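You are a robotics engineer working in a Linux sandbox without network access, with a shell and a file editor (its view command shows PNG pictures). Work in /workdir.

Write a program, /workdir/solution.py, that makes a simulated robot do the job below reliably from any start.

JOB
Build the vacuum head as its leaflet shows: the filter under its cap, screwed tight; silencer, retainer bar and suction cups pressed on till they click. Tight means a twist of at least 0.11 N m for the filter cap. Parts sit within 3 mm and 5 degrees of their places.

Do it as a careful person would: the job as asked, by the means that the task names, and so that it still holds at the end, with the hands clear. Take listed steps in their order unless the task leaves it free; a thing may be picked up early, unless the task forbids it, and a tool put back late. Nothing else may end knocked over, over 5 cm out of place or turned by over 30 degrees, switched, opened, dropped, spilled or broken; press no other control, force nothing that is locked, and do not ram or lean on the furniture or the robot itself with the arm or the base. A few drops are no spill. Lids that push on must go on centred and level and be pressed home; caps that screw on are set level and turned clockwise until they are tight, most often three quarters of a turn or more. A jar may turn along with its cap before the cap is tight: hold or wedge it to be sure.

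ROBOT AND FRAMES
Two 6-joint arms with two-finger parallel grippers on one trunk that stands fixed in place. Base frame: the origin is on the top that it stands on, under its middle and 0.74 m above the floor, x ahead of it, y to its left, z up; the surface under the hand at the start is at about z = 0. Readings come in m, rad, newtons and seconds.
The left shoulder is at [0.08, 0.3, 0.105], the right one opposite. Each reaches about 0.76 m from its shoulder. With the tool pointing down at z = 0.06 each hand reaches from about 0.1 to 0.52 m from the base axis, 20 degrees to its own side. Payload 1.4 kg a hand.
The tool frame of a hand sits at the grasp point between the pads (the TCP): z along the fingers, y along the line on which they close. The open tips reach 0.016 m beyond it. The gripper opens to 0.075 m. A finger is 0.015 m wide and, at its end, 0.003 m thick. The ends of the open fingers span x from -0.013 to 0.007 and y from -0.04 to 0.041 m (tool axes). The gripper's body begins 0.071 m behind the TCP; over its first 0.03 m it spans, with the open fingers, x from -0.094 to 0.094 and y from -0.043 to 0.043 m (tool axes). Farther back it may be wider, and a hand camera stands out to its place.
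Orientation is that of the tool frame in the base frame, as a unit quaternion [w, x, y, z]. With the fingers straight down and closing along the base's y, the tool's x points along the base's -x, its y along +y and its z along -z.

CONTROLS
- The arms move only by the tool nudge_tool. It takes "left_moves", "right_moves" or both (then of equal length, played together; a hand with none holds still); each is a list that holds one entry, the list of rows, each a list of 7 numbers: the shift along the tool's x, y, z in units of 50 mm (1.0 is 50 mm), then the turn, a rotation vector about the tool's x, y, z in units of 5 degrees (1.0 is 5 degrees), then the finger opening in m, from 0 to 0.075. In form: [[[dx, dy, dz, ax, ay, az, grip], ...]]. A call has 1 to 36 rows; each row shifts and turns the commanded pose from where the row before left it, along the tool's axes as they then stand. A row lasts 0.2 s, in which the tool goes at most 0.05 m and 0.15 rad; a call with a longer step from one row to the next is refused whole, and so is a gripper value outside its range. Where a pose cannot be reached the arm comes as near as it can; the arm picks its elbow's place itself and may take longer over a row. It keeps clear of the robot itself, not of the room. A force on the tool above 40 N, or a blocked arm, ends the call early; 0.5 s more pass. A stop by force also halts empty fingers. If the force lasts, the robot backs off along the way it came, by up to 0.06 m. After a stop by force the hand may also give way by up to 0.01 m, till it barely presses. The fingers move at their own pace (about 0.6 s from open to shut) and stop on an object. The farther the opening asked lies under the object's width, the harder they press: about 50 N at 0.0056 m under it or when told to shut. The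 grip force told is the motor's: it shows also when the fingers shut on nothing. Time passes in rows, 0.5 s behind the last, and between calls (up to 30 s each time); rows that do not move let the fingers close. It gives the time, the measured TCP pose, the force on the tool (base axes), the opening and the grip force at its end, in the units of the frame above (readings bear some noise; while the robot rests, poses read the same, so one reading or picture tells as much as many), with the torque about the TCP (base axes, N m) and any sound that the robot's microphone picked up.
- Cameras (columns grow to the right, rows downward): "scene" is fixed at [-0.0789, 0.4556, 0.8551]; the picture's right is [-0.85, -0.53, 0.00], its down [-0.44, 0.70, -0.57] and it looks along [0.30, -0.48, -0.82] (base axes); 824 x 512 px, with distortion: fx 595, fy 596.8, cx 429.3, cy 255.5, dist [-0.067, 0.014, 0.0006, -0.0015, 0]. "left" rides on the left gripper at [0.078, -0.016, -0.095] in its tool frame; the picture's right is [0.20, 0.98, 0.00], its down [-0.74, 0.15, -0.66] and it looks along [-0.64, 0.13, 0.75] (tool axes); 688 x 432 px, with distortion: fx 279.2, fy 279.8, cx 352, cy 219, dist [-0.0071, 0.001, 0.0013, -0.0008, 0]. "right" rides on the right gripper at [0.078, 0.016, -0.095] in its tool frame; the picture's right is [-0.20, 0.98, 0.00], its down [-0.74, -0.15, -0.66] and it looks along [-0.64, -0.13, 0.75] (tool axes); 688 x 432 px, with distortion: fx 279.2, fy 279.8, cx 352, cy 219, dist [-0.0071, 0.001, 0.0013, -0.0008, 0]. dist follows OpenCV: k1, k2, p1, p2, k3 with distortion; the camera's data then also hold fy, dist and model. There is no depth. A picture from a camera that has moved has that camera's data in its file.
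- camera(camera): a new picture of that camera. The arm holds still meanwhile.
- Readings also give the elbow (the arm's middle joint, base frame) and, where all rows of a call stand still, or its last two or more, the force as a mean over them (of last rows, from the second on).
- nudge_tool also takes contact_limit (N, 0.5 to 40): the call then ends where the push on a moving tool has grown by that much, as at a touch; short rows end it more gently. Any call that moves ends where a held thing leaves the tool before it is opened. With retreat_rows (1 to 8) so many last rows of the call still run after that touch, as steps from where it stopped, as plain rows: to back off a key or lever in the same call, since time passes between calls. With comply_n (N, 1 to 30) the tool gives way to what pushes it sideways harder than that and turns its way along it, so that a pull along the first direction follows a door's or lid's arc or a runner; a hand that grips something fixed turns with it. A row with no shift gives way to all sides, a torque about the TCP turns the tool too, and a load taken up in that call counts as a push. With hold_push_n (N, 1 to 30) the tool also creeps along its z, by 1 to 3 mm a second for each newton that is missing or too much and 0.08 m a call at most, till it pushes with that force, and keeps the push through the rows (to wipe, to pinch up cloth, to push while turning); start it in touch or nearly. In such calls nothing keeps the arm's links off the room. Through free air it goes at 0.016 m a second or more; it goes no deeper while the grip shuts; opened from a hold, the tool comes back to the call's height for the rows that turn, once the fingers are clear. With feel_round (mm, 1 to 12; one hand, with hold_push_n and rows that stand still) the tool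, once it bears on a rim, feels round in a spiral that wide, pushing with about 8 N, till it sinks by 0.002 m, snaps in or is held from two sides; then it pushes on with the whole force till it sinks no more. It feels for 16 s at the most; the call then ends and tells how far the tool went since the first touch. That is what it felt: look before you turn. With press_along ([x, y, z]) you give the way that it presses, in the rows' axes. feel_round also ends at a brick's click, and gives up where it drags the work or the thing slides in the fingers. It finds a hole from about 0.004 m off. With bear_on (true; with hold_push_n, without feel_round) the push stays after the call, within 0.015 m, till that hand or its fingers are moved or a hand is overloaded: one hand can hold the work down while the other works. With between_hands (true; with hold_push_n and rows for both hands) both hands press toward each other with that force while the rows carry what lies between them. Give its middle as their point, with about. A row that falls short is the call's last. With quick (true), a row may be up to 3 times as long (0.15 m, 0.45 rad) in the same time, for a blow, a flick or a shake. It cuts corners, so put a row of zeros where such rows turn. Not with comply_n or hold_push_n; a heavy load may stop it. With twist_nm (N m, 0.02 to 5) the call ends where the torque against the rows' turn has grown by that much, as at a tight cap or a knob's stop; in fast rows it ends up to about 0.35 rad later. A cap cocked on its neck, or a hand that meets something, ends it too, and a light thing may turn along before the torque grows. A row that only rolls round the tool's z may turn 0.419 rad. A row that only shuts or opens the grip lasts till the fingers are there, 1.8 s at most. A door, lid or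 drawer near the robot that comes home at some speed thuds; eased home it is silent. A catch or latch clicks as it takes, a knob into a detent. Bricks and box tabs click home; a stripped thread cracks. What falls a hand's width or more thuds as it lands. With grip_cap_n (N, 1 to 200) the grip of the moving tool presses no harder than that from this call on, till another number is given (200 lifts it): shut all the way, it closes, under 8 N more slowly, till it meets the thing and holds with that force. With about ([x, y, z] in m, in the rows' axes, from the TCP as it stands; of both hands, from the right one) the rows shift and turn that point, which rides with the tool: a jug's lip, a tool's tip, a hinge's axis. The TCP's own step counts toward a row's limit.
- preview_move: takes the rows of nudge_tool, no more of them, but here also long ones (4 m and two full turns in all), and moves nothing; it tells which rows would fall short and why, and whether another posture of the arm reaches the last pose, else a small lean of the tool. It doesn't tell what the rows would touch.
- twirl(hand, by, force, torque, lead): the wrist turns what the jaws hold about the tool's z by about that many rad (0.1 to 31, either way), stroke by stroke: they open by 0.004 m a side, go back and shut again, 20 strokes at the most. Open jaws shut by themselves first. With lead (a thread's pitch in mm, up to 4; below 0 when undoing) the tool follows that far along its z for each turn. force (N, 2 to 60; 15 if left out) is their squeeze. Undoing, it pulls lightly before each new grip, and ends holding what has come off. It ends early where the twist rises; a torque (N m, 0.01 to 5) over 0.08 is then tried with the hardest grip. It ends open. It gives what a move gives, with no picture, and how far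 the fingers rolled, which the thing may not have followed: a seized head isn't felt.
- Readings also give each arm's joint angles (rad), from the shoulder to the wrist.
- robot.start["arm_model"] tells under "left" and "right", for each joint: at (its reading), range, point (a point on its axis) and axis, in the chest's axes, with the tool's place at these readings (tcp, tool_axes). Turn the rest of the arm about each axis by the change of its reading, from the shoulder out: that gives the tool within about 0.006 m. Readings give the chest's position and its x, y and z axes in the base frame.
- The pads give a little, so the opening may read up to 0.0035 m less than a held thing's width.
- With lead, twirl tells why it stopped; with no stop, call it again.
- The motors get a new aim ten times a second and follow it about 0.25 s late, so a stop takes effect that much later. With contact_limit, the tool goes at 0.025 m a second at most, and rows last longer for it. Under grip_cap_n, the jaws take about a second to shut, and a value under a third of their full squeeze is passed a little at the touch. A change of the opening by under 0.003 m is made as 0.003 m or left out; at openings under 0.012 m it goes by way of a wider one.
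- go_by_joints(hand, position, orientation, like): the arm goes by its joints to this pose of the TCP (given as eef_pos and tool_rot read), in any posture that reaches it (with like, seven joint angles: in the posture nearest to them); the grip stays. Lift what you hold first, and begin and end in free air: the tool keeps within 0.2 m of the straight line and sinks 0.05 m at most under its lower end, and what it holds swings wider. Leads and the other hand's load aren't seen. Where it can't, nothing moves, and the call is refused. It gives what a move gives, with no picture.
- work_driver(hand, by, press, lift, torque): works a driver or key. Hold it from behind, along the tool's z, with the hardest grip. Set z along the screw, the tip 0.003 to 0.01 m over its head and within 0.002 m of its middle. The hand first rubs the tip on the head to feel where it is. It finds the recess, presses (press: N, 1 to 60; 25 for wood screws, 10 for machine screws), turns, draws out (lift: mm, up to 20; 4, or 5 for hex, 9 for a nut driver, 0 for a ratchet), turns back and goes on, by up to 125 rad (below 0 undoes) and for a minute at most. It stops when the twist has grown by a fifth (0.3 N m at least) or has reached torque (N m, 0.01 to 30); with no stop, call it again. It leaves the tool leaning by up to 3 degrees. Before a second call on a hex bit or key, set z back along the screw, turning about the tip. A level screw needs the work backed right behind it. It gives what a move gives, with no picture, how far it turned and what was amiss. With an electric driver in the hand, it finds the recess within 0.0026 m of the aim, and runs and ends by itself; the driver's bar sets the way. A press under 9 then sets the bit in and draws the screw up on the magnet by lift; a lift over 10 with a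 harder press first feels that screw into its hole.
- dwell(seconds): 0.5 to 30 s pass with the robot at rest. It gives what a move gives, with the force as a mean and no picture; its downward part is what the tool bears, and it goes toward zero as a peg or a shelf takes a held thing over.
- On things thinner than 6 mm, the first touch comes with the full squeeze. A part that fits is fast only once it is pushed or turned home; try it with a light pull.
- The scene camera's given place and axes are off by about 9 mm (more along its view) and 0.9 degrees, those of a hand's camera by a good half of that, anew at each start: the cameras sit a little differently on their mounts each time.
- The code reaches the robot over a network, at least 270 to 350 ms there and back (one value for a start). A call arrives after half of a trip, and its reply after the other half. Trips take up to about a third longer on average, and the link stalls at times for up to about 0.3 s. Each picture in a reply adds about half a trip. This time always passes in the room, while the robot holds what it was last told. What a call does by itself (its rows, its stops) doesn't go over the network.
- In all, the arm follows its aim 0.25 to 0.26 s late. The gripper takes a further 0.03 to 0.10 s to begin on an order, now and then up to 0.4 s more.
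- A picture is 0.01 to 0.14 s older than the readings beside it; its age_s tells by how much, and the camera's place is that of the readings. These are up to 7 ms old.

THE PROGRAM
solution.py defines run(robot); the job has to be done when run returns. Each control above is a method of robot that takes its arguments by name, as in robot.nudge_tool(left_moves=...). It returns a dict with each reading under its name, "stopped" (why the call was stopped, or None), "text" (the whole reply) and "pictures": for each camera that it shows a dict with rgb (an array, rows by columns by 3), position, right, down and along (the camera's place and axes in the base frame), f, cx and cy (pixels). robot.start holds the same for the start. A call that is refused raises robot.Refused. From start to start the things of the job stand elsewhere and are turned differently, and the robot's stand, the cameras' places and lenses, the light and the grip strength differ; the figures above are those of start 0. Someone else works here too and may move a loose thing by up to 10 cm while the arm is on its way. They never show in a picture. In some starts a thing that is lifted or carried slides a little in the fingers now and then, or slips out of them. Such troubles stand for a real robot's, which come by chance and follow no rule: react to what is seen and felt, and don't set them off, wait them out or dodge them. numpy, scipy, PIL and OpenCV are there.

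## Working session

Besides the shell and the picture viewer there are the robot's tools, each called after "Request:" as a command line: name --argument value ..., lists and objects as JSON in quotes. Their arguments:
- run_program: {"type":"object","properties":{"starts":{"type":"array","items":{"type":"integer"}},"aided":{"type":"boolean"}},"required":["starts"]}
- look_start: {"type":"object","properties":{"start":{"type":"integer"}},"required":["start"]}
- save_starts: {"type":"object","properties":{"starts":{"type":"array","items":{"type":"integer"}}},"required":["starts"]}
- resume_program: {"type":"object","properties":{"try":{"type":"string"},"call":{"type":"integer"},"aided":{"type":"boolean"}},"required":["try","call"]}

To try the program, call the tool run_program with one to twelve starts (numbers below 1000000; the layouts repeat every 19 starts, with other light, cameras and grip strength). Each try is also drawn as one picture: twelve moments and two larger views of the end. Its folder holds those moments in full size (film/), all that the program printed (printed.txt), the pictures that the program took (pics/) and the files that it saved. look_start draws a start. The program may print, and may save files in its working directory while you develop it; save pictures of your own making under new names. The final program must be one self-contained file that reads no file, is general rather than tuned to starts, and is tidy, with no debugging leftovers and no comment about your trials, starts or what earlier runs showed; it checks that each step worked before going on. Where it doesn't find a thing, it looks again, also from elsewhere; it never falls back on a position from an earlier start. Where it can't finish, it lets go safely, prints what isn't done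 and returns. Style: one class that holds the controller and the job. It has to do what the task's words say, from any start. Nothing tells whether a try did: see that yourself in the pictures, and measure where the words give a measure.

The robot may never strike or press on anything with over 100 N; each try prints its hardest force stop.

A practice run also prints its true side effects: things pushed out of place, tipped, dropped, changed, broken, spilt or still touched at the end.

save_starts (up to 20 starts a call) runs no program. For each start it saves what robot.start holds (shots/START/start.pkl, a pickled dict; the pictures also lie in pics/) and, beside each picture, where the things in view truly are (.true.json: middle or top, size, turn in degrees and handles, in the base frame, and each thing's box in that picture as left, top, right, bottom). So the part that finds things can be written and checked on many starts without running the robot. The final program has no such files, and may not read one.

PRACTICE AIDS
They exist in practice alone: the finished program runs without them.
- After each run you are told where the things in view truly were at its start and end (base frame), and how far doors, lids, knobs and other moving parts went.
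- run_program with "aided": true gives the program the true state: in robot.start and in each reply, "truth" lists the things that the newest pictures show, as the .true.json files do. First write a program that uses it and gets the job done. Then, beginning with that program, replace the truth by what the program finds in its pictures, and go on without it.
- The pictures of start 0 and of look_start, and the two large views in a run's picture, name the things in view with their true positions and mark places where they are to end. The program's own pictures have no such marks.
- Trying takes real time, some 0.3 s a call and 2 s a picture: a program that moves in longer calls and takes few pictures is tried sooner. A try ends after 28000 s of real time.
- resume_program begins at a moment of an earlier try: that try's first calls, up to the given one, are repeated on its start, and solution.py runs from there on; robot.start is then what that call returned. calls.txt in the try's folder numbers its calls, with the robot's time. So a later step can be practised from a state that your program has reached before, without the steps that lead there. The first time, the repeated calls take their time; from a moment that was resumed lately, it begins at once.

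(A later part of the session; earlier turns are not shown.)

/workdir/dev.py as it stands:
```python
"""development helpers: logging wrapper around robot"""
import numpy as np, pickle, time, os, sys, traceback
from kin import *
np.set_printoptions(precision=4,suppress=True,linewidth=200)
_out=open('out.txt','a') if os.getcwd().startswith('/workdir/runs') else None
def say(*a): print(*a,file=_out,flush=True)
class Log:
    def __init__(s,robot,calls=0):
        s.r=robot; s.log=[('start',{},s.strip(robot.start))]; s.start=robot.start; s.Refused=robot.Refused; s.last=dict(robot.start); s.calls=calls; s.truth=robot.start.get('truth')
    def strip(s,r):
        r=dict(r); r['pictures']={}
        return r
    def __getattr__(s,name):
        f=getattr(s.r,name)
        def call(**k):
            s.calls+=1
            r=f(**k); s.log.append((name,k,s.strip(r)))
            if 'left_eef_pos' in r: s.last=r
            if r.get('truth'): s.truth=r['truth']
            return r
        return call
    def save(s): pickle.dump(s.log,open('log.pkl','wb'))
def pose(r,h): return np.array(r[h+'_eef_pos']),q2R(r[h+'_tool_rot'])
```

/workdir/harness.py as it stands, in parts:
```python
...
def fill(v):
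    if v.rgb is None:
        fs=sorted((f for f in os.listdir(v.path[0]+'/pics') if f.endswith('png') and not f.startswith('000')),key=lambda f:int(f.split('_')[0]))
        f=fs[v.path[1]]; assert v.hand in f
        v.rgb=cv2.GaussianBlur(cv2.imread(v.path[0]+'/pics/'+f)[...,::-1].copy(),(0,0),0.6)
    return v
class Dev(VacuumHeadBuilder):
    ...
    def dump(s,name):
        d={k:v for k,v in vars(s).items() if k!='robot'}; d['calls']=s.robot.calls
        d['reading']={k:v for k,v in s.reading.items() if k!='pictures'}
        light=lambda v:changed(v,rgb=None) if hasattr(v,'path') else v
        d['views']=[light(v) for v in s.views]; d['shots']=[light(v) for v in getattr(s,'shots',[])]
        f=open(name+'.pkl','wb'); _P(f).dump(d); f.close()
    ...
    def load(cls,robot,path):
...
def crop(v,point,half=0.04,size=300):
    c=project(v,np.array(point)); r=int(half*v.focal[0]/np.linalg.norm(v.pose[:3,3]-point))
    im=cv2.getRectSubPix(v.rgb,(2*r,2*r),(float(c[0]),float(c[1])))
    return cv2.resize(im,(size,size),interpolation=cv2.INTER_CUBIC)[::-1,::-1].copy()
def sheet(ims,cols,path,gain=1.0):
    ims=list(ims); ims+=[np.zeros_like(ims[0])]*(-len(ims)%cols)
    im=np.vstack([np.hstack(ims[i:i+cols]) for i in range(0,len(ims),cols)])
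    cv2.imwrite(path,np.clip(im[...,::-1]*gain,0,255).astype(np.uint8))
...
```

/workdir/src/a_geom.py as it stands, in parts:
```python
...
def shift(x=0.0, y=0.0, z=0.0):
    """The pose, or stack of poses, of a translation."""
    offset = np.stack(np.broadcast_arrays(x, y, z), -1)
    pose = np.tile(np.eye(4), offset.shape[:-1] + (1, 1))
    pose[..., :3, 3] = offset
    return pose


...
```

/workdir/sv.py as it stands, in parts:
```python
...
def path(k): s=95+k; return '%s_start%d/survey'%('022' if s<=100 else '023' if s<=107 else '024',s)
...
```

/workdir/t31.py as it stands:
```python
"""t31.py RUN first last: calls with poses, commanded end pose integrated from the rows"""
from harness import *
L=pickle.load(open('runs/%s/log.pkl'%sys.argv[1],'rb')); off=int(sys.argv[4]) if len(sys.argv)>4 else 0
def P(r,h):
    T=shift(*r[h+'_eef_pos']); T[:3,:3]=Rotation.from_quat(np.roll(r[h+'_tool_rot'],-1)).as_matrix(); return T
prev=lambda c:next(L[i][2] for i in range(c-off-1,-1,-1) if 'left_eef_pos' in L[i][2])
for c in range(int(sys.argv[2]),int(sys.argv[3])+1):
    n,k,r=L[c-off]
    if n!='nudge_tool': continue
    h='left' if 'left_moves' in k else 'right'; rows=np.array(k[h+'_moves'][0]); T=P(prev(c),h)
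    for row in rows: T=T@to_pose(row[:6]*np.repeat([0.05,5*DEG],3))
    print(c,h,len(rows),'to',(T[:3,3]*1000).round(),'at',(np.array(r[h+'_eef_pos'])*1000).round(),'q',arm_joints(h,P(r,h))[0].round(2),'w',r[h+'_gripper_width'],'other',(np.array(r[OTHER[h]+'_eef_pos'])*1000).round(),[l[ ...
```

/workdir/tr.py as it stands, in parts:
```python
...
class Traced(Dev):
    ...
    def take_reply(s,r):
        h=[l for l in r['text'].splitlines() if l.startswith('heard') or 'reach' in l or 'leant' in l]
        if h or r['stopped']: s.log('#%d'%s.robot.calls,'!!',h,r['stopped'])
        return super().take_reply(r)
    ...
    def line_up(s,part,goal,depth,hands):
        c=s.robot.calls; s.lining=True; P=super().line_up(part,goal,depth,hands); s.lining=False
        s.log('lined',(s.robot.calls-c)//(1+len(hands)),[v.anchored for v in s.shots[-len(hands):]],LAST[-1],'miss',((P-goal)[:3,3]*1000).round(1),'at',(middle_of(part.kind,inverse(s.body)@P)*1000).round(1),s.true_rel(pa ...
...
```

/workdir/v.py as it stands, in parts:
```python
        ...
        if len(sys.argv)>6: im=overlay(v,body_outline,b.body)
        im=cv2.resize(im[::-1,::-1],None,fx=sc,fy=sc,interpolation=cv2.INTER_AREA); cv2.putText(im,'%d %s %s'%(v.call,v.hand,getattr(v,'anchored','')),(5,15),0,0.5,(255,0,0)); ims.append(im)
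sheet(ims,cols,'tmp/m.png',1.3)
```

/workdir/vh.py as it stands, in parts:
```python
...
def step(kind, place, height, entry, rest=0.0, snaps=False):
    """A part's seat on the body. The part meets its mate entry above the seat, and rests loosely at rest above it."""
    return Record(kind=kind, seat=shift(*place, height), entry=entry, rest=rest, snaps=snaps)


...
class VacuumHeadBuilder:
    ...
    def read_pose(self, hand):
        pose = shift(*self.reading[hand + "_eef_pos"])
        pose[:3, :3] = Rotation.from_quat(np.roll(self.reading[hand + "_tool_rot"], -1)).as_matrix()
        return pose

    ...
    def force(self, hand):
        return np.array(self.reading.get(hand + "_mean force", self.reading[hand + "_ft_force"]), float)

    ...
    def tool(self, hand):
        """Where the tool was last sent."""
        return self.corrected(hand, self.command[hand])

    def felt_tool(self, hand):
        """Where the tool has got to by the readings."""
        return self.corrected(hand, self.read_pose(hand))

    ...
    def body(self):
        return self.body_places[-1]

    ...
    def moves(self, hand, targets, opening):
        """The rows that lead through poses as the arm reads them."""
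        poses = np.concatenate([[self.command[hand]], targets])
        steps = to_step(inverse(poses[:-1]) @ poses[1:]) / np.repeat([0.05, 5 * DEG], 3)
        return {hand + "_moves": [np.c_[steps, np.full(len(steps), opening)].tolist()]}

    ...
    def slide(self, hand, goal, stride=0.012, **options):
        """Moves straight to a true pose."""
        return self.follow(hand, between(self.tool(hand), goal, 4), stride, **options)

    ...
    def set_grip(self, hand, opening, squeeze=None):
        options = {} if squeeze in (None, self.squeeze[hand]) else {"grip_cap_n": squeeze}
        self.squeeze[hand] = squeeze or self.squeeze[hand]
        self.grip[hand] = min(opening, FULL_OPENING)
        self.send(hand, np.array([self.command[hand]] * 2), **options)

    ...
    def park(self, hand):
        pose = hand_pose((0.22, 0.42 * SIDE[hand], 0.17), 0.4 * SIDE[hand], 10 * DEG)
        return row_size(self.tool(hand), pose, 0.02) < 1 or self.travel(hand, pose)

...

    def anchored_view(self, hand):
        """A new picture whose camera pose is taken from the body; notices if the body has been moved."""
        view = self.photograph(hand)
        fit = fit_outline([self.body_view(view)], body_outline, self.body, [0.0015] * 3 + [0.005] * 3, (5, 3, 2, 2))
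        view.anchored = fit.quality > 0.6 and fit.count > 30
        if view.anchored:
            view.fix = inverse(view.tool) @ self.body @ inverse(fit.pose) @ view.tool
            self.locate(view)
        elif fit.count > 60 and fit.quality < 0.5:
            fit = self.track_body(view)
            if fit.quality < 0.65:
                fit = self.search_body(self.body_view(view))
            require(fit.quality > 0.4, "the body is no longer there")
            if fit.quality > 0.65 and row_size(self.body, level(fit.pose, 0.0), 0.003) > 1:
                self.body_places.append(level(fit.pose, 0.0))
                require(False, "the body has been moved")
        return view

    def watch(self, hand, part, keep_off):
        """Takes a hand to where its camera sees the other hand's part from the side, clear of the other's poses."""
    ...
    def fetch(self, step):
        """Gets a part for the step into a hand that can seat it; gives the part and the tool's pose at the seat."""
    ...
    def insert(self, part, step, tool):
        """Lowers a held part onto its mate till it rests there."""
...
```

```bash
cd /workdir && cat > t34.py <<'EOF'
"""t34.py RUN name: truth track of a thing over the calls"""
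from harness import *
L=pickle.load(open('runs/%s/log.pkl'%sys.argv[1],'rb')); last=None
for c,(n,k,r) in enumerate(L):
    ts=[(tuple(np.round(np.array(t['centre'])*1000).astype(int).tolist()),t.get('tilt')) for t in r.get('truth') or [] if t['name']==sys.argv[2]]
    if ts and (last is None or np.abs(np.subtract(ts[0][0],last)).max()>3): print(c,ts,end='; '); last=ts[0][0]
EOF
python3 t34.py 029_start8 silencer; echo; python3 t34.py 029_start8 'cup board'; echo; awk '/#559 t1046 cpu189/,0' runs/029_start8/out.txt | cut -c1-150 | grep -v 'no travel' | grep -v '^  SETBACK' | head -40; python3 t31.py 029_start8 343 347
```

```text
0 [((386, -201, 10), 90)]; 330 [((386, -199, 40), 90)]; 332 [((412, -12, 99), 0)]; 338 [((413, -10, 93), 2)]; 345 [((414, -10, 89), 1)]; 347 [((251, 6, 10), 90)]; 348 [((118, -220, 10), 90)]; 349 [((89, -271, 10), 90)]; 350 [((-38, -488, 10), 90)]; 
0 [((290, -220, 10), 0)]; 1034 [((290, -222, 27), 10)]; 1036 [((417, -90, 91), 19)]; 1045 [((413, -74, 90), 17)]; 1061 [((285, 84, 80), 3)]; 1063 [((269, 71, 53), 41)]; 1220 [((267, 73, 58), 31)]; 1222 [((268, 71, 53), 40)]; 1441 [((267, 74, 59), 29)]; 1444 [((268, 72, 53), 40)]; 
#559 t1046 cpu189 mount_part silencer
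  #559 t1046 cpu189 survey
    #628 t1177 cpu192 find_body L21
    map 2 2 bar cup cup cup cup tem tem tem tem cer
  #628 t1177 cpu220 make_room silencer
    #628 t1177 cpu221 pick suction cup right T[ 0  0 24] 0.0208 0.0120
      close right True w 15.0 of 20.8 N 14.0 err [-1.1  0.6 -0.5] tilt 15 h 24 q0.90/39
    #636 t1224 cpu221 set_down suction cup
  #642 t1241 cpu221 survey
    #714 t1345 cpu222 find_body L22
    map 2 2 bar cup cup cup cup tem tem tem tem cer
  #714 t1345 cpu280 pick silencer left T[ 0 -1  7] 0.0194 0.0120
    SETBACK it is no longer there
#720 t1391 cpu280 mount_part silencer
  #720 t1391 cpu280 survey
    #740 PREVIEW T[328 155 175] left hand would fall short: row 11 (row 11: joint 4 at its end (1 is at the shoulder); short by 0.008 m and 0.052 rad;
    #741 PREVIEW T[328 155 175] left hand would fall short: row 18 (row 18: joint 4 at its end (1 is at the shoulder); short by 0.004 m and 0.035 rad;
    #742 PREVIEW T[328 155 175] left hand would fall short: row 12 (row 12: joint 4 at its end (1 is at the shoulder); short by 0.007 m and 0.035 rad;
    #790 t1488 cpu281 find_body L21
    map 2 2 bar cup cup cup cup tem tem tem tem
#790 t1488 cpu332 mount_part silencer
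  #790 t1488 cpu332 survey
    #862 t1621 cpu333 find_body L22
    map 2 2 bar cup cup cup cup tem tem tem tem cer
  #862 t1621 cpu366 make_room silencer
    #862 t1621 cpu366 pick suction cup right T[ 0 -2 24] 0.0208 0.0120
      close right True w 14.6 of 20.8 N 15.4 err [ 0.  -0.8  0.4] tilt 15 h 24 q0.86/50
    #870 t1666 cpu366 set_down suction cup
  #875 t1680 cpu366 survey
    #947 t1780 cpu368 find_body L22
    map 2 2 bar cup cup cup cup tem tem tem tem cer
  #947 t1780 cpu400 make_room silencer
    #947 t1780 cpu401 pick suction cup left T[-7  4 20] 0.0208 0.0120
      close left True w 15.7 of 20.8 N 11.8 err [-1.8  0.3  0.7] tilt 45 h 20 q0.96/69
    #957 t1833 cpu401 set_down suction cup
      #960 !! [] stopped in row 10 (left hand): the force on the tool changed by as much as was asked; the commanded pose now lies on the row's line, 
  #962 t1842 cpu401 survey
    #1026 t1940 cpu408 find_body L20
    map 2 2 bar cup cup cup cup tem tem tem tem cer
  #1026 t1940 cpu442 pick silencer right T[ 1  4 51] 0.0194 0.0120
345 left 25 to [218. 415. 168.] at [216. 414. 166.] q [ 0.61 -0.25  1.86  1.39  0.04  0.22] w 0.075 other [403.  -7. 102.] []
347 right 20 to [263.  61. 150.] at [263.  60. 153.] q [ 0.69  0.17  2.5  -1.12 -0.85  0.95] w 0.0 other [216. 414. 166.] ['heard: thud', 'stopped in row 16 (right hand): the held thing left the tool; the commanded pose is now the measured one']
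```

View /workdir/runs/029_start8/film.png

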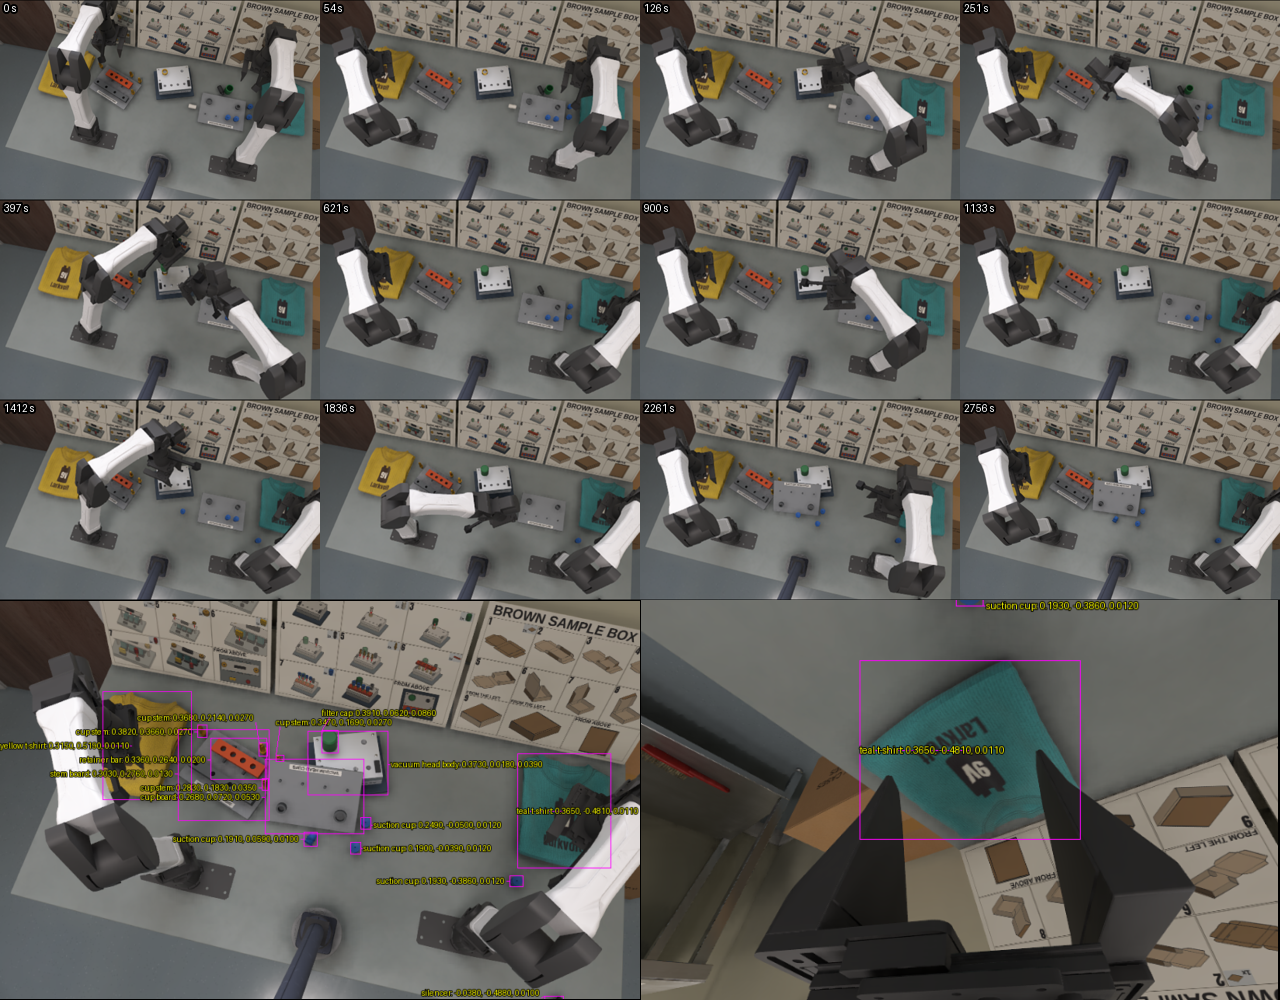

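```bash
cd /workdir && grep -n '=== step\|^  SETBACK' runs/029_start3/out.txt | tr '\n' ';'; echo; awk '/=== step 5/,/=== step 7/' runs/029_start3/out.txt | cut -c1-150 | grep -v ' watch \|mount_part\|lower\|-> False' | head -60
```

```text
1:=== step 0 filter call 2;18:=== step 1 filter cap call 156;66:  SETBACK it has shifted in the fingers;138:=== step 2 silencer call 359;158:=== step 3 stem call 397;172:=== step 4 stem call 434;202:  SETBACK it does not go into its place;232:  SETBACK it does not go into its place;264:  SETBACK it does not go into its place;297:  SETBACK it does not go into its place;333:  SETBACK it does not go into its place;373:  SETBACK it does not go into its place;399:=== step 5 stem call 1184;413:=== step 6 stem call 1218;431:=== step 7 retainer bar call 1259;457:=== step 8 suction cup call 1310;477:=== step 9 suction cup call 1339;498:=== step 10 suction cup call 1373;518:=== step 11 suction cup call 1408;526:  SETBACK the way is blocked;532:  SETBACK the way is blocked;538:  SETBACK the way is blocked;
=== step 5 stem call 1184
  #1184 t2131 cpu217 pick stem left T[-1  1 39] 0.0120 0.0120
    close left True w 10.8 of 12.0 N 29.6 err [-1.  -0.1 -1.3] tilt 0 h 39 q0.97/62
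  #1194 t2154 cpu217 insert stem stem T[242 164  89]
    held 2 [True, True] d [ 1.1 -0.1 -1.5] ang 1.5 q0.80/91 at [ 14.9 -30.9 103.6] true [ 15.3 -30.6 103. ] tilt 2
    lined 3 [True, True] q0.89/85 miss [0.3 0.4 0.4] at [ 13.8 -31.4  95.9] true [ 13.3 -30.8  95. ] tilt 1
      #1211 lag [ 0.5 -0.3  0.9] z 101.7 F [ 0.  -0.6  0.1] Tz -0.01 w 0.0108
      #1212 lag [ 0.  -0.3  0.3] z 96.2 F [-0.2  0.1  0.1] Tz 0.01 w 0.0108
      #1213 lag [-0.  -0.1  1. ] z 92.1 F [ 0.  -0.   0.2] Tz 0.02 w 0.0108
      #1214 lag [ 0.2 -0.3  1.3] z 87.5 F [-0.1  0.   2.5] Tz -0.01 w 0.0108
  seat offset -0.0014 q ['q0.85/111', 'q0.87/111', 'q0.47/136'] true [ 14.4 -31.7  76. ] tilt 0
=== step 6 stem call 1218
  #1218 t2192 cpu221 pick stem left T[  0 -10  -1] 0.0098 0.0120
    close left True w 8.7 of 9.8 N 39.0 err [ 0.2 -0.4 -1.9] tilt 105 h -1 q0.83/87
  #1228 t2217 cpu221 hand_over stem stem
    held 2 ['-', '-'] d [-0.5 -0.3 -0.8] ang 0.4 q0.85/62 at [-14.8 253.9 186.8] true [-14.7 254.9 188. ] tilt 38
    close right True w 10.8 of 12.0 N 29.2 err [-0.2  0.6 -1.1] tilt 30 h 42 q0.98/43
  #1240 t2242 cpu223 insert stem stem T[209 165  92]
    lined 2 [True] q0.88/17 miss [-0.  -0.1  1.6] at [ 41.8 -31.   97.1] true [ 41.5 -30.8  95. ] tilt 2
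      #1252 lag [-1.3  1.   1.1] z 108.2 F [ 0.1 -1.1 -0.4] Tz 0.0 w 0.0108
      #1253 lag [-1.9  0.3  0.3] z 103.3 F [0.1 0.5 0. ] Tz -0.01 w 0.0108
      #1254 lag [-1.1 -0.3 -0.2] z 98.7 F [0.3 0.8 0.2] Tz -0.04 w 0.0108
      #1255 lag [-0.3 -0.  -0.1] z 94.6 F [-0.3  0.7 -0.2] Tz -0.03 w 0.0108
      #1256 lag [-1.5  0.6  1. ] z 91.6 F [-0.2 -0.3  0.2] Tz 0.01 w 0.0108
  seat offset -0.0004 q ['q1.00/46', 'q1.00/46', 'q0.98/46'] true [ 41.6 -31.8  76. ] tilt 0
=== step 7 retainer bar call 1259
```

```bash
cd /workdir && awk '/=== step 2/,/=== step 3/' runs/029_start7/out.txt | cut -c1-150 | grep -v ' watch \|mount_part\|lower\|-> False' | head -50
```

```text
=== step 2 silencer call 262
  #262 t550 cpu72 pick silencer right T[ 2 11 22] 0.0449 0.0120
    close right True w 44.3 of 44.9 N 32.4 err [-0.7 -0.1 -0.6] tilt 90 h 22 q0.97/79
  #270 t567 cpu72 hand_over silencer silencer
    held 2 ['-', '-'] d [ 0.4 -0.   0.2] ang 0.4 q0.79/98 at [-187.6   17.1  158.7] true [-186.9   17.6  158. ] tilt 43
    close left True w 18.7 of 19.4 N 32.7 err [ 0.2 -0.1  0.1] tilt 30 h 35 q0.98/46
  #282 t590 cpu74 insert silencer silencer T[ 297 -117   89]
    held 1 [True] d [ 3.7 -0.2 -0.9] ang 0.9 q0.83/48 at [ 39.6  35.8 102.8] true [39.5 35.3 99. ] tilt 0
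    lined 2 [True] q0.82/49 miss [-0.2  0.2 -0.2] at [39.8 30.8 91.3] true [40.  30.4 87. ] tilt 0
      #294 lag [0.4 0.7 0.4] z 97.0 F [-0.1 -0.9  0.6] Tz 0.03 w 0.0187
      #295 lag [ 0.3  0.3 -0.1] z 92.1 F [ 0.2 -0.6  0.3] Tz 0.05 w 0.0187
      #296 lag [1.  0.5 3.3] z 91.1 F [-0.4 -1.8  3.5] Tz -0.03 w 0.0187
    lined 2 [True] q0.80/49 miss [-0.4  0.2  0.6] at [39.5 30.1 92.1] true [40.2 29.4 88. ] tilt 0
      #303 lag [ 0.8  0.7 -0.8] z 95.0 F [ 0.7 -1.1 -0. ] Tz 0.0 w 0.0187
      #304 lag [0.5 0.4 0.3] z 91.4 F [-0.1  0.   0.9] Tz 0.0 w 0.0187
      #305 lag [1.2 0.4 4.3] z 90.7 F [-1.2  1.4  3.1] Tz 0.0 w 0.0187
    lined 4 [True] q0.76/50 miss [-0.   0.5 -0.4] at [40.7 31.1 91.1] true [41.  30.5 86. ] tilt 0
      #316 lag [-0.2  0.3  2.1] z 96.9 F [ 0.   0.4 -0. ] Tz -0.03 w 0.0187
      #317 lag [0.3 0.4 1.9] z 92.3 F [-0.1  1.9 -0.5] Tz 0.03 w 0.0187
      #318 lag [0.9 1.  4.9] z 91.0 F [-0.6  0.3  3.6] Tz -0.04 w 0.0187
    lined 4 [True] q0.78/50 miss [-0.5 -0.5 -0.3] at [38.9 31.6 91.1] true [38.9 31.2 87. ] tilt 1
      #329 lag [-1.1 -0.9  1.4] z 95.2 F [-0.2 -1.2  0.5] Tz 0.0 w 0.0187
      #330 lag [-1.2 -1.3  2.6] z 92.0 F [ 0.  -1.   0.1] Tz 0.04 w 0.0187
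      #331 lag [ 0.3 -0.7  5.8] z 90.9 F [-2.1 -1.9  5.3] Tz 0.0 w 0.0187
    lined 3 [True] q0.82/49 miss [ 0.6 -0.1  1.9] at [40.7 29.4 93.4] true [41.1 29.5 89. ] tilt 1
      #340 lag [0.4 0.5 5.5] z 100.7 F [-1.1 -2.1  4.4] Tz 0.04 w 0.0187
      #341 lag [1.5 0.2 5.7] z 97.0 F [0.4 0.2 0.4] Tz 0.01 w 0.0187
      #342 lag [ 0.6 -0.2  5.2] z 92.7 F [ 0.3 -0.  -0.2] Tz 0.0 w 0.0187
      #343 lag [2.  0.4 7.2] z 90.8 F [-0.4 -1.2  4. ] Tz 0.02 w 0.0187
    SETBACK it does not go into its place
  SETBACK it does not go into its place
  #344 t695 cpu76 insert silencer silencer T[ 294 -118   85]
    lined 4 [True] q0.80/49 miss [ 0.4  0.5 -0.8] at [39.4 31.4 90.7] true [39.9 31.3 86. ] tilt 1
      #357 lag [-1.6 -1.3  1.6] z 96.1 F [ 0.  -1.   0.2] Tz -0.04 w 0.0187
      #358 lag [-0.4 -0.7  1.5] z 91.7 F [ 0.2 -2.   0.9] Tz -0.02 w 0.0187
      #359 lag [ 0.3 -0.3  5. ] z 91.0 F [-1.3 -2.   3.9] Tz -0.01 w 0.0187
    lined 5 [True] q0.80/49 miss [-1.1  0.2  0.6] at [39.5 29.5 92.1] true [40.2 29.4 88. ] tilt 1
      #372 lag [-0.3 -0.6  4.1] z 96.5 F [ 0.3 -0.7  0.2] Tz 0.03 w 0.0187
      #373 lag [-0.6 -0.7  3.7] z 91.4 F [0.1 0.  0.4] Tz -0.01 w 0.0187
      #374 lag [ 0.3 -0.5  7.9] z 90.8 F [-0.6 -0.9  3.9] Tz 0.01 w 0.0187
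    lined 2 [True] q0.80/49 miss [-0.1  0.4 -0.5] at [40.8 31.  91. ] true [41.  30.5 87. ] tilt 0
      #381 lag [-1.   0.5  3.6] z 95.5 F [-0.5 -0.   0.3] Tz -0.01 w 0.0187
      #382 lag [-0.7  0.5  4.3] z 91.9 F [ 0.  -0.5  0.2] Tz 0.0 w 0.0187
      #383 lag [-0.5  0.6  7.2] z 90.5 F [-1.9 -1.   5.3] Tz -0.02 w 0.0187
    lined 4 [True] q0.82/49 miss [0.2 0.4 0.5] at [38.1 32.1 91.9] true [38.9 31.2 88. ] tilt 1
      #394 lag [-1.2 -0.1  8.1] z 100.0 F [-1.4 -0.   3.9] Tz 0.01 w 0.0187
    SETBACK it has shifted in the fingers
  SETBACK it has shifted in the fingers
  #400 t779 cpu78 insert silencer silencer T[ 294 -118   85]
    lined 3 [True] q0.80/50 miss [ 0.4 -0.3 -0.4] at [40.2 31.4 91. ] true [39.9 31.3 86. ] tilt 1
```

```bash
cd /workdir && awk '/=== step 4/,/=== step 5/' runs/029_start3/out.txt | cut -c1-150 | grep -v 'mount_part\|lower\|-> False' | head -24; echo ...;  awk '/=== step 4/,/=== step 5/' runs/029_start3/out.txt | cut -c1-150 | grep -v 'mount_part\|lower\|-> False' | tail -14; for s in 2 3 4 5 6 7 8 9 10; do echo -n "$s: "; grep -A6 ' watch ' runs/029_start$s/out.txt | grep -c 'PREVIEW\|no travel' | tr '\n' ' '; grep 'lined' runs/029_start$s/out.txt | grep -vc '\[True, True\]\|\[False, True\]\|\[True, False\]' | tr '\n' ' '; grep -c lined runs/029_start$s/out.txt; done; grep -A12 ' watch ' runs/029_start7/out.txt | sed -n '/#28[0-9]/p' | cut -c1-200
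```

```text
=== step 4 stem call 434
  #434 t829 cpu85 pick stem left T[-1  0 39] 0.0120 0.0120
    close left True w 10.8 of 12.0 N 28.9 err [ 0.4  0.2 -0.7] tilt 0 h 39 q0.95/64
  #444 t851 cpu86 insert stem stem T[272 162  89]
    #447 t859 cpu86 watch right stem L3
    lined 4 [True, True] q0.76/78 miss [ 0.  -0.5  1.1] at [-14.  -30.7  96.6] true [-14.8 -31.7  95. ] tilt 5
      #464 lag [-0.4  0.6  1.4] z 104.8 F [-0.  -0.4  1.7] Tz 0.02 w 0.0108
      #465 lag [-0.7  0.7  4.4] z 103.7 F [-2.  -1.  11.8] Tz 0.03 w 0.0108
    lined 4 [True, True] q0.79/81 miss [ 0.5 -0.2  0.3] at [-13.9 -31.2  95.8] true [-14.7 -32.7  95. ] tilt 5
      #481 lag [0.1 0.2 1.8] z 104.4 F [-0.5 -0.8  6.5] Tz 0.01 w 0.0108
    lined 3 [True, True] q0.82/80 miss [-0.3  0.2  0.1] at [-13.9 -30.1  95.5] true [-14.8 -31.7  94. ] tilt 5
      #494 lag [0.4 0.7 1.1] z 104.3 F [-0.4 -1.8  6.7] Tz 0.03 w 0.0108
    lined 1 [True, True] q0.80/80 miss [-0.4 -0.3  1.7] at [-14.8 -32.1  97.1] true [-15.6 -33.8  96. ] tilt 5
      #501 lag [-0.1 -0.  -0.2] z 104.8 F [ 0.  -0.2  1. ] Tz -0.01 w 0.0108
      #502 lag [0.1 0.4 3. ] z 103.9 F [-1.  -1.6  9.8] Tz 0.02 w 0.0108
    lined 2 [True, True] q0.84/81 miss [-0.4 -0.4  0.1] at [-11.4 -30.   95.6] true [-11.8 -31.4  94. ] tilt 5
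      #512 lag [ 0.6 -0.8  1.5] z 104.1 F [-0.2 -1.4  6.4] Tz -0.03 w 0.0108
      #513 lag [0.9 0.2 5.1] z 102.9 F [-3.  -2.9 18. ] Tz 0.03 w 0.0108
    SETBACK it does not go into its place
  SETBACK it does not go into its place
  #514 t948 cpu89 insert stem stem T[271 163  88]
    #519 t959 cpu89 watch right stem L3
    lined 1 [True] q0.82/34 miss [-0.3 -0.3  0.2] at [-13.8 -30.7  95.7] true [-13.8 -31.6  95. ] tilt 5
      #523 lag [ 0.6 -0.6  1.4] z 104.0 F [-0.1 -1.4  5.7] Tz -0.01 w 0.0108
...
    map 2 2 bar cup cup cup cup tem tem tem
  #1155 t2055 cpu214 pick stem left T[-4 -1 38] 0.0120 0.0120
    close left True w 10.8 of 12.0 N 30.1 err [-1.9  0.6 -0.6] tilt 15 h 38 q0.93/89
  #1165 t2099 cpu214 insert stem stem T[270 164  88]
    #1168 t2107 cpu214 watch right stem L3
    held 2 [True, True] d [ 1.1 -0.1 -0.5] ang 0.2 q0.84/101 at [-12.4 -32.5 102. ] true [-12.7 -32.5 101. ] tilt 1
    lined 1 [True, True] q0.83/99 miss [-0.1 -0.   1.3] at [-13.8 -31.   96.8] true [-13.9 -30.6  96. ] tilt 0
      #1176 lag [ 0.3 -0.7 -0.1] z 103.7 F [-0.5  0.2 -0.6] Tz 0.0 w 0.0108
      #1177 lag [-0.2 -0.   0.4] z 100.1 F [ 0.6 -0.2 -0.2] Tz -0.02 w 0.0108
      #1178 lag [ 0.2 -0.8  0.3] z 95.9 F [-0.   0.3 -0. ] Tz -0.03 w 0.0108
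      #1179 lag [-0.4 -0.6  0.1] z 91.7 F [ 0.2 -0.5 -0.3] Tz 0.01 w 0.0108
      #1180 lag [ 0.3  0.3 -0.1] z 87.4 F [ 0.4 -0.4  1.6] Tz 0.01 w 0.0108
  seat offset -0.0009 q ['q0.92/124', 'q0.91/124', 'q0.26/161'] true [-14.9 -30.7  76. ] tilt 0
=== step 5 stem call 1184
2: 0 1 17
3: 0 13 48
4: 0 3 15
5: 0 1 17
6: 1 1 12
7: 6 24 35
8: 0 1 7
9: 0 0 14
10: 1 0 12
    #288 t608 cpu74 watch right silencer L3
```

```bash
cd /workdir && export OMP_NUM_THREADS=1 OPENBLAS_NUM_THREADS=1; cat > t35.py <<'EOF'
"""t35.py RUN/pkl calls...: crops round the TCP of the holder (first view's hand), zoomed"""
from harness import *
b=Dev.load(None,sys.argv[1]); lo,hi=int(sys.argv[2]),int(sys.argv[3]); half=float(sys.argv[4]) if len(sys.argv)>4 else 0.045
vs=[fill(v) for v in b.shots if lo<=v.call<=hi]; ims=[]
for v in vs:
    if v.hand==vs[0].hand: p=(v.tool@shift(z=0.012))[:3,3]
    im=crop(v,p,half,330); cv2.putText(im,'%d %s %s'%(v.call,v.hand,getattr(v,'anchored','')),(5,15),0,0.5,(255,0,0)); ims.append(im)
sheet(ims,4,'tmp/m.png',1.4)
EOF
python3 t35.py 029_start3/end 440 463; grep -n 'held\|close' runs/029_start3/out.txt | sed -n '1,60p' | awk -F: '$1>170 && $1<380' | cut -c1-160
```

```text
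175:    close left True w 10.8 of 12.0 N 28.9 err [ 0.4  0.2 -0.7] tilt 0 h 39 q0.95/64
271:    close left True w 10.8 of 12.0 N 29.8 err [-0.   0.7 -1.5] tilt 0 h 39 q0.95/65
274:    held 2 [True, True] d [ 0.1  0.  -1.3] ang 2.9 q0.75/76 at [-14.6 -30.2 105.2] true [-13.9 -30.6 103. ] tilt 2
305:    close left True w 10.8 of 12.0 N 30.1 err [ 0.   0.  -1.3] tilt 0 h 39 q0.97/63
345:    close left True w 10.8 of 12.0 N 30.0 err [ 0.5  0.2 -0.9] tilt 0 h 39 q0.88/66
348:    held 2 [True, True] d [ 0.2 -0.2 -1.2] ang 0.9 q0.90/82 at [-12.7 -31.4 105.1] true [-12.8 -31.5 104. ] tilt 2
```

View /workdir/tmp/m.png

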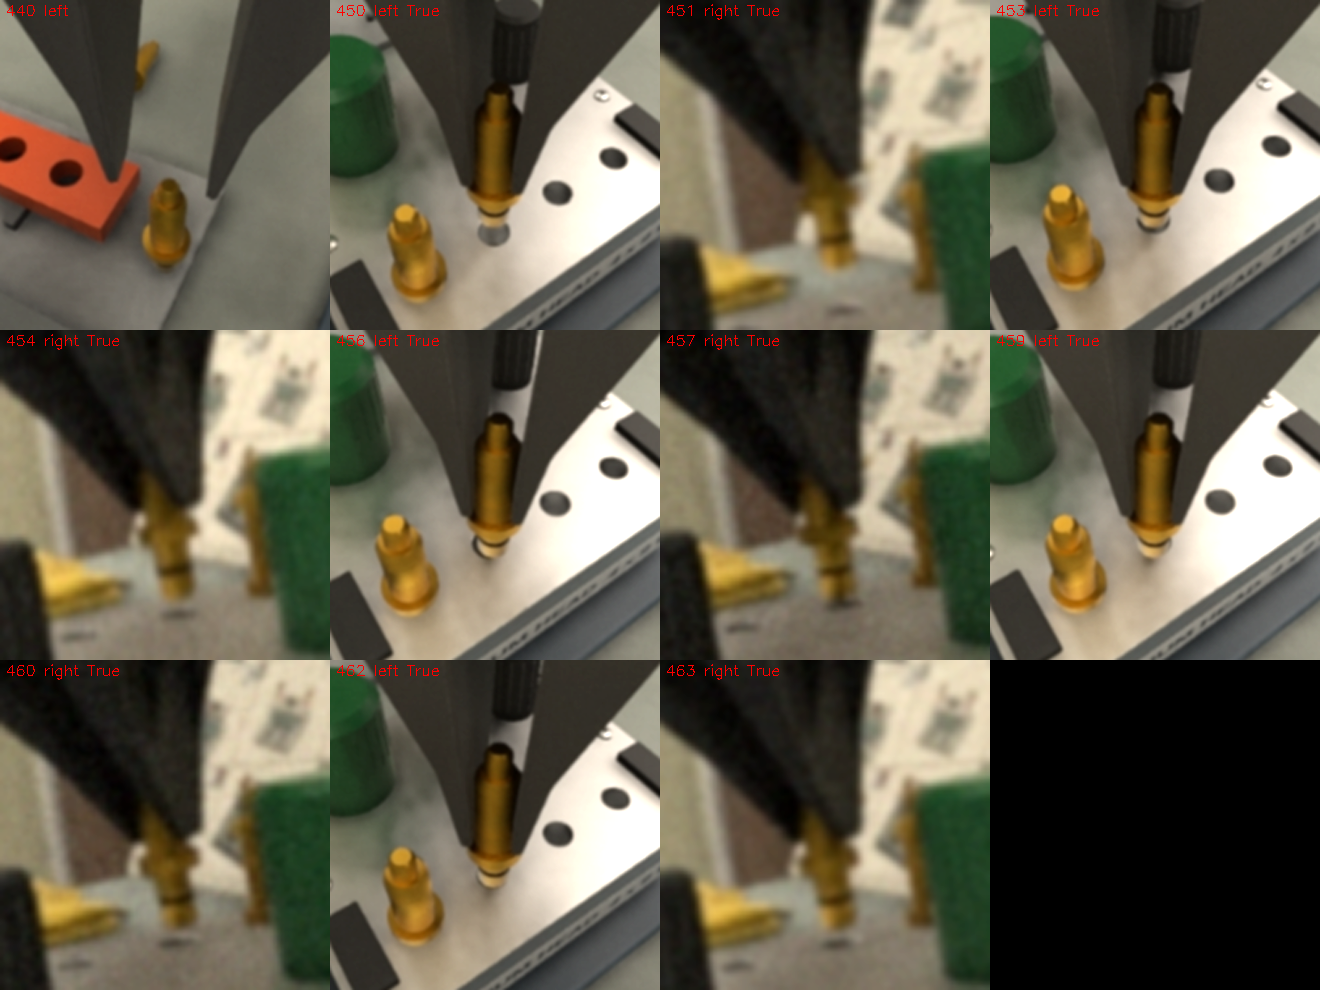

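```bash
cd /workdir && cat > solution.py <<'EOF'
import sys; sys.path.insert(0,'/workdir')
from tr import *
SRC='029_start8/s1'
def run(robot):
    robot=Log(robot); b=Traced.load(robot,SRC); b.depth=b.verbose=0; step=STEPS[int(SRC.split('/s')[-1])]
    try:
        part,tool=b.fetch(step); hand=part.hand; w=OTHER[hand]; b.park(w)
        above,depth=shift(z=step.entry+3*HOVER)@tool,step.entry+HOVER
        b.go(hand,above,[tool]); b.set_grip(w,FULL_OPENING)
        hands=[hand]+[w]*b.watch(w,part,[above,tool,tool@shift(z=-STAND_OFF)])
        for k in range(8):
            aside=(0.0015 if k%2 else 0.0025)*np.array([np.cos(2.4*k),np.sin(2.4*k)])
            pose=b.line_up(part,shift(*aside,depth)@b.body@step.seat,depth,hands); start=b.tool(hand); z0=b.felt_tool(hand)[2,3]-(pose[2,3]-step.seat[2,3])
            rim=0.012 if step.kind is CAP else step.entry
            b.slide(hand,shift(z=-(pose[2,3]-step.seat[2,3]-rim-0.001))@start,0.004)
            t0=b.reading['time']
            r=b.take_reply(robot.nudge_tool(**b.moves(hand,np.array([b.command[hand]]*3),b.grip[hand]),hold_push_n=5,feel_round=4,press_along=(-b.tool(hand)[2,:3]).tolist()))
            b.command[hand]=b.read_pose(hand)
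            say('FEEL',(aside*1000).round(1),'left %.1f'%((b.felt_tool(hand)[2,3]-z0)*1000),'dt %.0f'%(r['time']-t0),b.force(hand),r['stopped'],[l for l in r['text'].splitlines() if not l.startswith(('time','left_','right_','chest','left j','right j'))])
            r=robot.nudge_tool(**b.moves(hand,np.array([b.command[hand]]*2),b.grip[hand])); b.take_reply(r); say('  after',b.force(hand),((b.read_pose(hand)-b.command[hand])[:3,3]*1000).round(1))
            b.slide(hand,start,0.005); say('  up',((b.read_pose(hand)-b.command[hand])[:3,3]*1000).round(1))
    except Exception: say(traceback.format_exc())
    b.dump('end'); robot.save()
EOF
```

```text
(no output)
```

Request:
resume_program --try "029_start8" --call 145 --aided true

```text
start 8: the program ran to its end; ended at 578 s after 135 calls; force stops 0; side effects: head cap is still touched; picture: runs/030_start8/film.png
truly, at the start (base frame, m): vacuum head body middle [0.373, 0.018, 0.039], turned -71.0 degrees; cup stem middle [0.382, 0.366, 0.027], turned 13.0 degrees; cup stem middle [0.347, 0.169, 0.027], turned 148.0 degrees; cup stem middle [0.368, 0.214, 0.027], turned -77.0 degrees; cup stem middle [0.283, 0.183, 0.035], turned -12.0 degrees; air filter middle [0.283, -0.087, 0.009], turned 180.0 degrees; retainer bar middle [0.336, 0.264, 0.02], turned -110.0 degrees; suction cup middle [0.263, -0.28, 0.02], turned 17.0 degrees; suction cup middle [0.335, -0.337, 0.012], turned -3.0 degrees; suction cup middle [0.262, -0.244, 0.02], turned 90.0 degrees; suction cup middle [0.286, -0.337, 0.012], turned -179.0 degrees; filter cap middle [0.391, -0.232, 0.021], turned -14.0 degrees; silencer middle [0.386, -0.201, 0.01], turned 124.0 degrees; stem board middle [0.303, 0.276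, 0.013], turned -110.0 degrees; cup board middle [0.29, -0.22, 0.01], turned -90.0 degrees; teal t-shirt middle [0.365, -0.481, 0.011], its own corners (two of the hem, then the upper outer ends) [[0.485, -0.457, 0.013], [0.483, -0.522, 0.009], [0.397, -0.551, 0.009], [0.398, -0.408, 0.011]], the middle of its top edge [0.49, -0.478, 0.008], 28% lying open
truly, at the end (base frame, m): vacuum head body middle [0.373, 0.018, 0.039], turned -71.0 degrees; cup stem middle [0.382, 0.366, 0.027], turned 13.0 degrees; cup stem middle [0.347, 0.169, 0.027], turned 148.0 degrees; cup stem middle [0.368, 0.214, 0.027], turned -77.0 degrees; cup stem middle [0.283, 0.183, 0.035], turned -12.0 degrees; air filter middle [0.39, 0.062, 0.082], turned -131.0 degrees; retainer bar middle [0.336, 0.264, 0.02], turned -110.0 degrees; suction cup middle [0.335, -0.337, 0.012], turned -3.0 degrees; suction cup middle [0.262, -0.244, 0.02], turned 90.0 degrees; suction cup middle [0.286, -0.337, 0.012], turned -179.0 degrees; filter cap middle [0.391, 0.06, 0.122], turned -56.0 degrees; silencer middle [0.386, -0.201, 0.01], turned 124.0 degrees; cup board middle [0.29, -0.22, 0.01], turned -90.0 degrees; vacuum head leaflet middle [0.621, 0.02, 0.133], turned -90.0 degrees; stem board middle [0.303, 0.276, 0.013], turned -110.0 degrees; teal t-shirt middle [0.365, -0.481, 0.011], its own corners (two of the hem, then the upper outer ends) [[0.485, -0.457, 0.013], [0.483, -0.522, 0.009], [0.397, -0.551, 0.009], [0.398, -0.408, 0.011]], the middle of its top edge [0.49, -0.478, 0.008], 28% lying open
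```

```bash
cd /workdir && ls runs | tail -2; cut -c1-330 runs/030_start8/out.txt | tail -42
```

```text
029_start9
030_start8
#145 t265 cpu4 pick filter cap right T[0 1 3] 0.0332 0.0120
  close right True w 32.4 of 33.2 N 20.9 err [ 0.4 -0.6 -1.1] tilt 180 h 3 q0.96/104
#153 t282 cpu4 hand_over filter cap filter cap
  held 2 ['-', '-'] d [0.5 0.5 0.1] ang 0.2 q0.87/155 at [-93.4  14.2 215.4] true [-93.5  14.2 216. ] tilt 81
  close left True w 32.4 of 33.2 N 19.6 err [ 0.4 -0.4 -0.5] tilt 15 h 28 q0.93/73
#170 t318 cpu6 watch right filter cap L3
held 2 [True, True] d [ 0.1 -0.1  2. ] ang 0.1 q0.95/103 at [-35.5  31.1 129.5] true [-34.8  31.  129. ] tilt 0
lined 2 [True, True] q0.97/104 miss [-0.1  0.  -0.2] at [-35.2  33.3 123.3] true [-35.1  33.2 123. ] tilt 1
FEEL [2.5 0. ] left 11.9 dt 18 [0.01 0.27 5.6 ] None ['the left tool went since the first touch: [-0.0008, -0.0001, 0.0004]']
  after [ 0.97 -1.85  5.83] [-0.1  0.1 -0.1]
  up [-3.8  6.9 -3. ]
lined 2 [True, True] q0.91/105 miss [ 0.4 -0.4  1.7] at [-36.9  30.4 125.2] true [-36.1  30.4 125. ] tilt 0
#194 !! [] stopped in row 3 (left hand): it sank and bears again, or is held from two sides; the commanded pose is now the measured one
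FEEL [-1.1  1. ] left 5.5 dt 14 [-0.47  0.52  5.43] stopped in row 3 (left hand): it sank and bears again, or is held from two sides; the commanded pose is now the measured one ['the left tool went since the first touch: [0.0012, -0.0023, -0.0073]', 'stopped in row 3 (left hand): it sank and bears again, or is held from two side
  after [0.58 0.85 0.86] [ 0.  -0.1 -0.1]
  up [ 0.3  0.1 -1. ]
lined 2 [True, True] q0.91/106 miss [-0.2 -0.3 -0.2] at [-33.1  30.3 123.3] true [-32.9  30.4 123. ] tilt 1
FEEL [ 0.2 -2.5] left 11.5 dt 18 [-0.19  0.08  5.6 ] None ['the left tool went since the first touch: [-0.0004, -0.0008, 0.0002]']
  after [-0.03 -0.02  4.12] [0.  0.  0.1]
  up [-5.   4.3 -3.4]
lined 2 [True, True] q0.90/107 miss [0.  0.2 0.1] at [-37.   32.4 123.6] true [-36.4  32.6 123. ] tilt 1
FEEL [0.9 1.2] left 12.2 dt 17 [-0.26  0.24  5.74] None ['the left tool went since the first touch: [0.0005, -0.0023, 0.0002]']
  after [ 1.36 -0.63  5.04] [-0.1  0.  -0.1]
  up [-5.1  1.5 -2.3]
lined 2 [True, True] q0.93/109 miss [0.4 0.4 0. ] at [-36.8  29.  123.5] true [-36.4  29.5 123. ] tilt 1
FEEL [-2.5 -0.4] left 11.4 dt 17 [-0.3   0.04  5.66] None ['the left tool went since the first touch: [-0.0014, 0.0006, -0.0004]']
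  after [ 0.81 -1.32  5.32] [-0.1  0.   0. ]
  up [-5.4  6.  -3.3]
lined 3 [True, True] q0.90/106 miss [-0.4 -0.4 -0.1] at [-34.5  31.6 123.4] true [-33.5  31.6 123. ] tilt 1
FEEL [ 1.3 -0.8] left 12.2 dt 17 [-0.13  0.33  5.62] None ['the left tool went since the first touch: [-0.0007, -0.0014, 0.0004]']
  after [ 1.17 -1.34  4.47] [ 0.   0.1 -0.1]
  up [-7.1  5.4 -3.3]
lined 3 [True, True] q0.92/108 miss [ 0.4 -0.  -0.1] at [-38.4  31.5 123.4] true [-37.6  32.  123. ] tilt 1
#260 !! [] stopped in row 3 (left hand): it sank and bears again, or is held from two sides; the commanded pose is now the measured one
FEEL [-0.6  2.4] left 5.1 dt 13 [-0.41  0.6   5.41] stopped in row 3 (left hand): it sank and bears again, or is held from two sides; the commanded pose is now the measured one ['the left tool went since the first touch: [0.0004, -0.0034, -0.0074]', 'stopped in row 3 (left hand): it sank and bears again, or is held from two side
  after [ 1.16 -0.26  1.52] [-0.2 -0.1  0. ]
  up [-0.6 -0.9 -0.7]
lined 4 [True, True] q0.92/104 miss [ 0.4 -0.4  0.6] at [-34.5  30.2 124.1] true [-33.9  30.7 124. ] tilt 1
#278 !! [] stopped in row 3 (left hand): it sank and bears again, or is held from two sides; the commanded pose is now the measured one
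FEEL [-0.7 -1.3] left 5.3 dt 17 [-0.49  0.46  5.5 ] stopped in row 3 (left hand): it sank and bears again, or is held from two sides; the commanded pose is now the measured one ['the left tool went since the first touch: [0.0007, 0.0007, -0.0072]', 'stopped in row 3 (left hand): it sank and bears again, or is held from two sides
  after [ 0.92 -0.68  2.04] [0. 0. 0.]
  up [-0.3 -0.7 -1.7]
```

```bash
cd /workdir && cat > t36.py <<'EOF'
"""t36.py RUN...: per step, the first line-ups (true miss mm, tilt, views) and whether lowering worked"""
import sys,re,glob,numpy as np
seats=[(-36,31),(-36,31),(40,31)]+[(x,-31) for x in (-42,-14,14,42)]+[(0,-31)]+[(x,-31) for x in (-42,-14,14,42)]
rows={}
for run in sys.argv[1:]:
  for f in sorted(glob.glob('runs/%s*/out.txt'%run)):
    L=open(f).read().split('\n')
    for i,l in enumerate(L):
        if l.startswith('=== step'): k=int(l.split()[2]); n=0
        m=re.search(r'lined (\d) \[(.*?)\].*at \[(.*?)\] true \[(.*?)\] tilt (\d+)',l)
        if m:
            at,t=[np.array(m[j].split(),float) for j in (3,4)]; j=i+2
            while ' lag ' in L[j] or '!!' in L[j]: j+=1
            ok='False' not in L[j]; n+=1
            if n<=int(2): rows.setdefault(min(k,3) if k<7 else min(k,8),[]).append('%s%.1f/%d%s%s'%('' if n==1 else '>',np.linalg.norm(t[:2]-seats[k]),int(m[5]),'' if ',' in m[2] else 's','' if ok else 'X'))
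for k in sorted(rows): print(k,' '.join(rows[k]))
EOF
python3 t36.py 025 029; for s in 2 3 4 5 6 7 8 9 10; do grep -B3 '    SETBACK it has shifted' runs/029_start$s/out.txt | grep 'held\|lined\|insert' | cut -c1-140 | sed "s/^/$s/"; done
```

```text
0 0.9/1 0.4/1 1.5/2 1.5/2sX >1.5/2sX 2.9/3X >2.9/3X 2.1/3s 0.7/1 1.3/179s 0.7/1
1 0.5/0 1.1/1 0.2/1X >1.5/2X 0.6/1 0.1/1 1.0/0 0.6/1X >0.8/0 0.4/0X >0.4/0X 1.0/1X >1.0/1X
2 0.7/2 1.0/1X >0.2/1X 0.5/1 1.3/1 1.2/0s 0.2/0 0.6/0sX >1.6/0sX 0.9/1
3 0.7/0 1.1/1 1.0/0 0.8/2 1.1/1 0.6/9X >0.6/8 0.9/1 0.3/1 1.0/1 1.1/5X >1.8/5X 0.7/1 0.5/2s 1.0/1 0.1/0 0.1/1 1.4/0 0.5/3X >0.9/3X 0.4/3 1.4/2 0.6/1 1.2/0 1.0/1 1.3/2 1.2/1 1.1/1 0.6/1 2.1/0sX >1.7/2sX 4.7/5sX >4.5/5sX 0.9/1 0.3/1 0.6/0 0.5/1
7 1.6/0 0.2/0 0.3/1 0.9/0 0.7/0 0.9/0 0.9/0 0.7/0
8 0.7/1 0.1/1 0.7/1 0.6/1 0.3/2 1.0/0s 0.8/1 1.2/1 0.4/2s 0.4/2 0.7/1 2.5/1s 1.8/1 0.8/0 2.2/2 1.9/1 0.5/1 0.7/1 0.4/1 1.0/2 0.9/1 1.0/2 1.1/0 1.2/1 1.1/1 0.4/2 0.7/1 0.5/1 0.8/1 0.9/1 0.6/1 0.5/2
8  #330 t631 cpu69 insert silencer silencer T[403 -13  77]
8    held 2 [False, True] d [ 0.  -0.1 -1.9] ang 1.4 q0.76/62 at [40.2 28.6 99.2] true [40.1 27.4 99. ] tilt 0
10  #392 t772 cpu104 insert stem stem T[307  -7  80]
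10    held 2 [True, True] d [ 1.3 -0.1 -1.6] ang 2.4 q0.75/93 at [-14.9 -30.1 100.8] true [-15.7 -29.3 100. ] tilt 2
10  #402 t789 cpu104 insert stem stem T[309  -8  80]
10  #414 t808 cpu105 insert stem stem T[309  -8  80]
```

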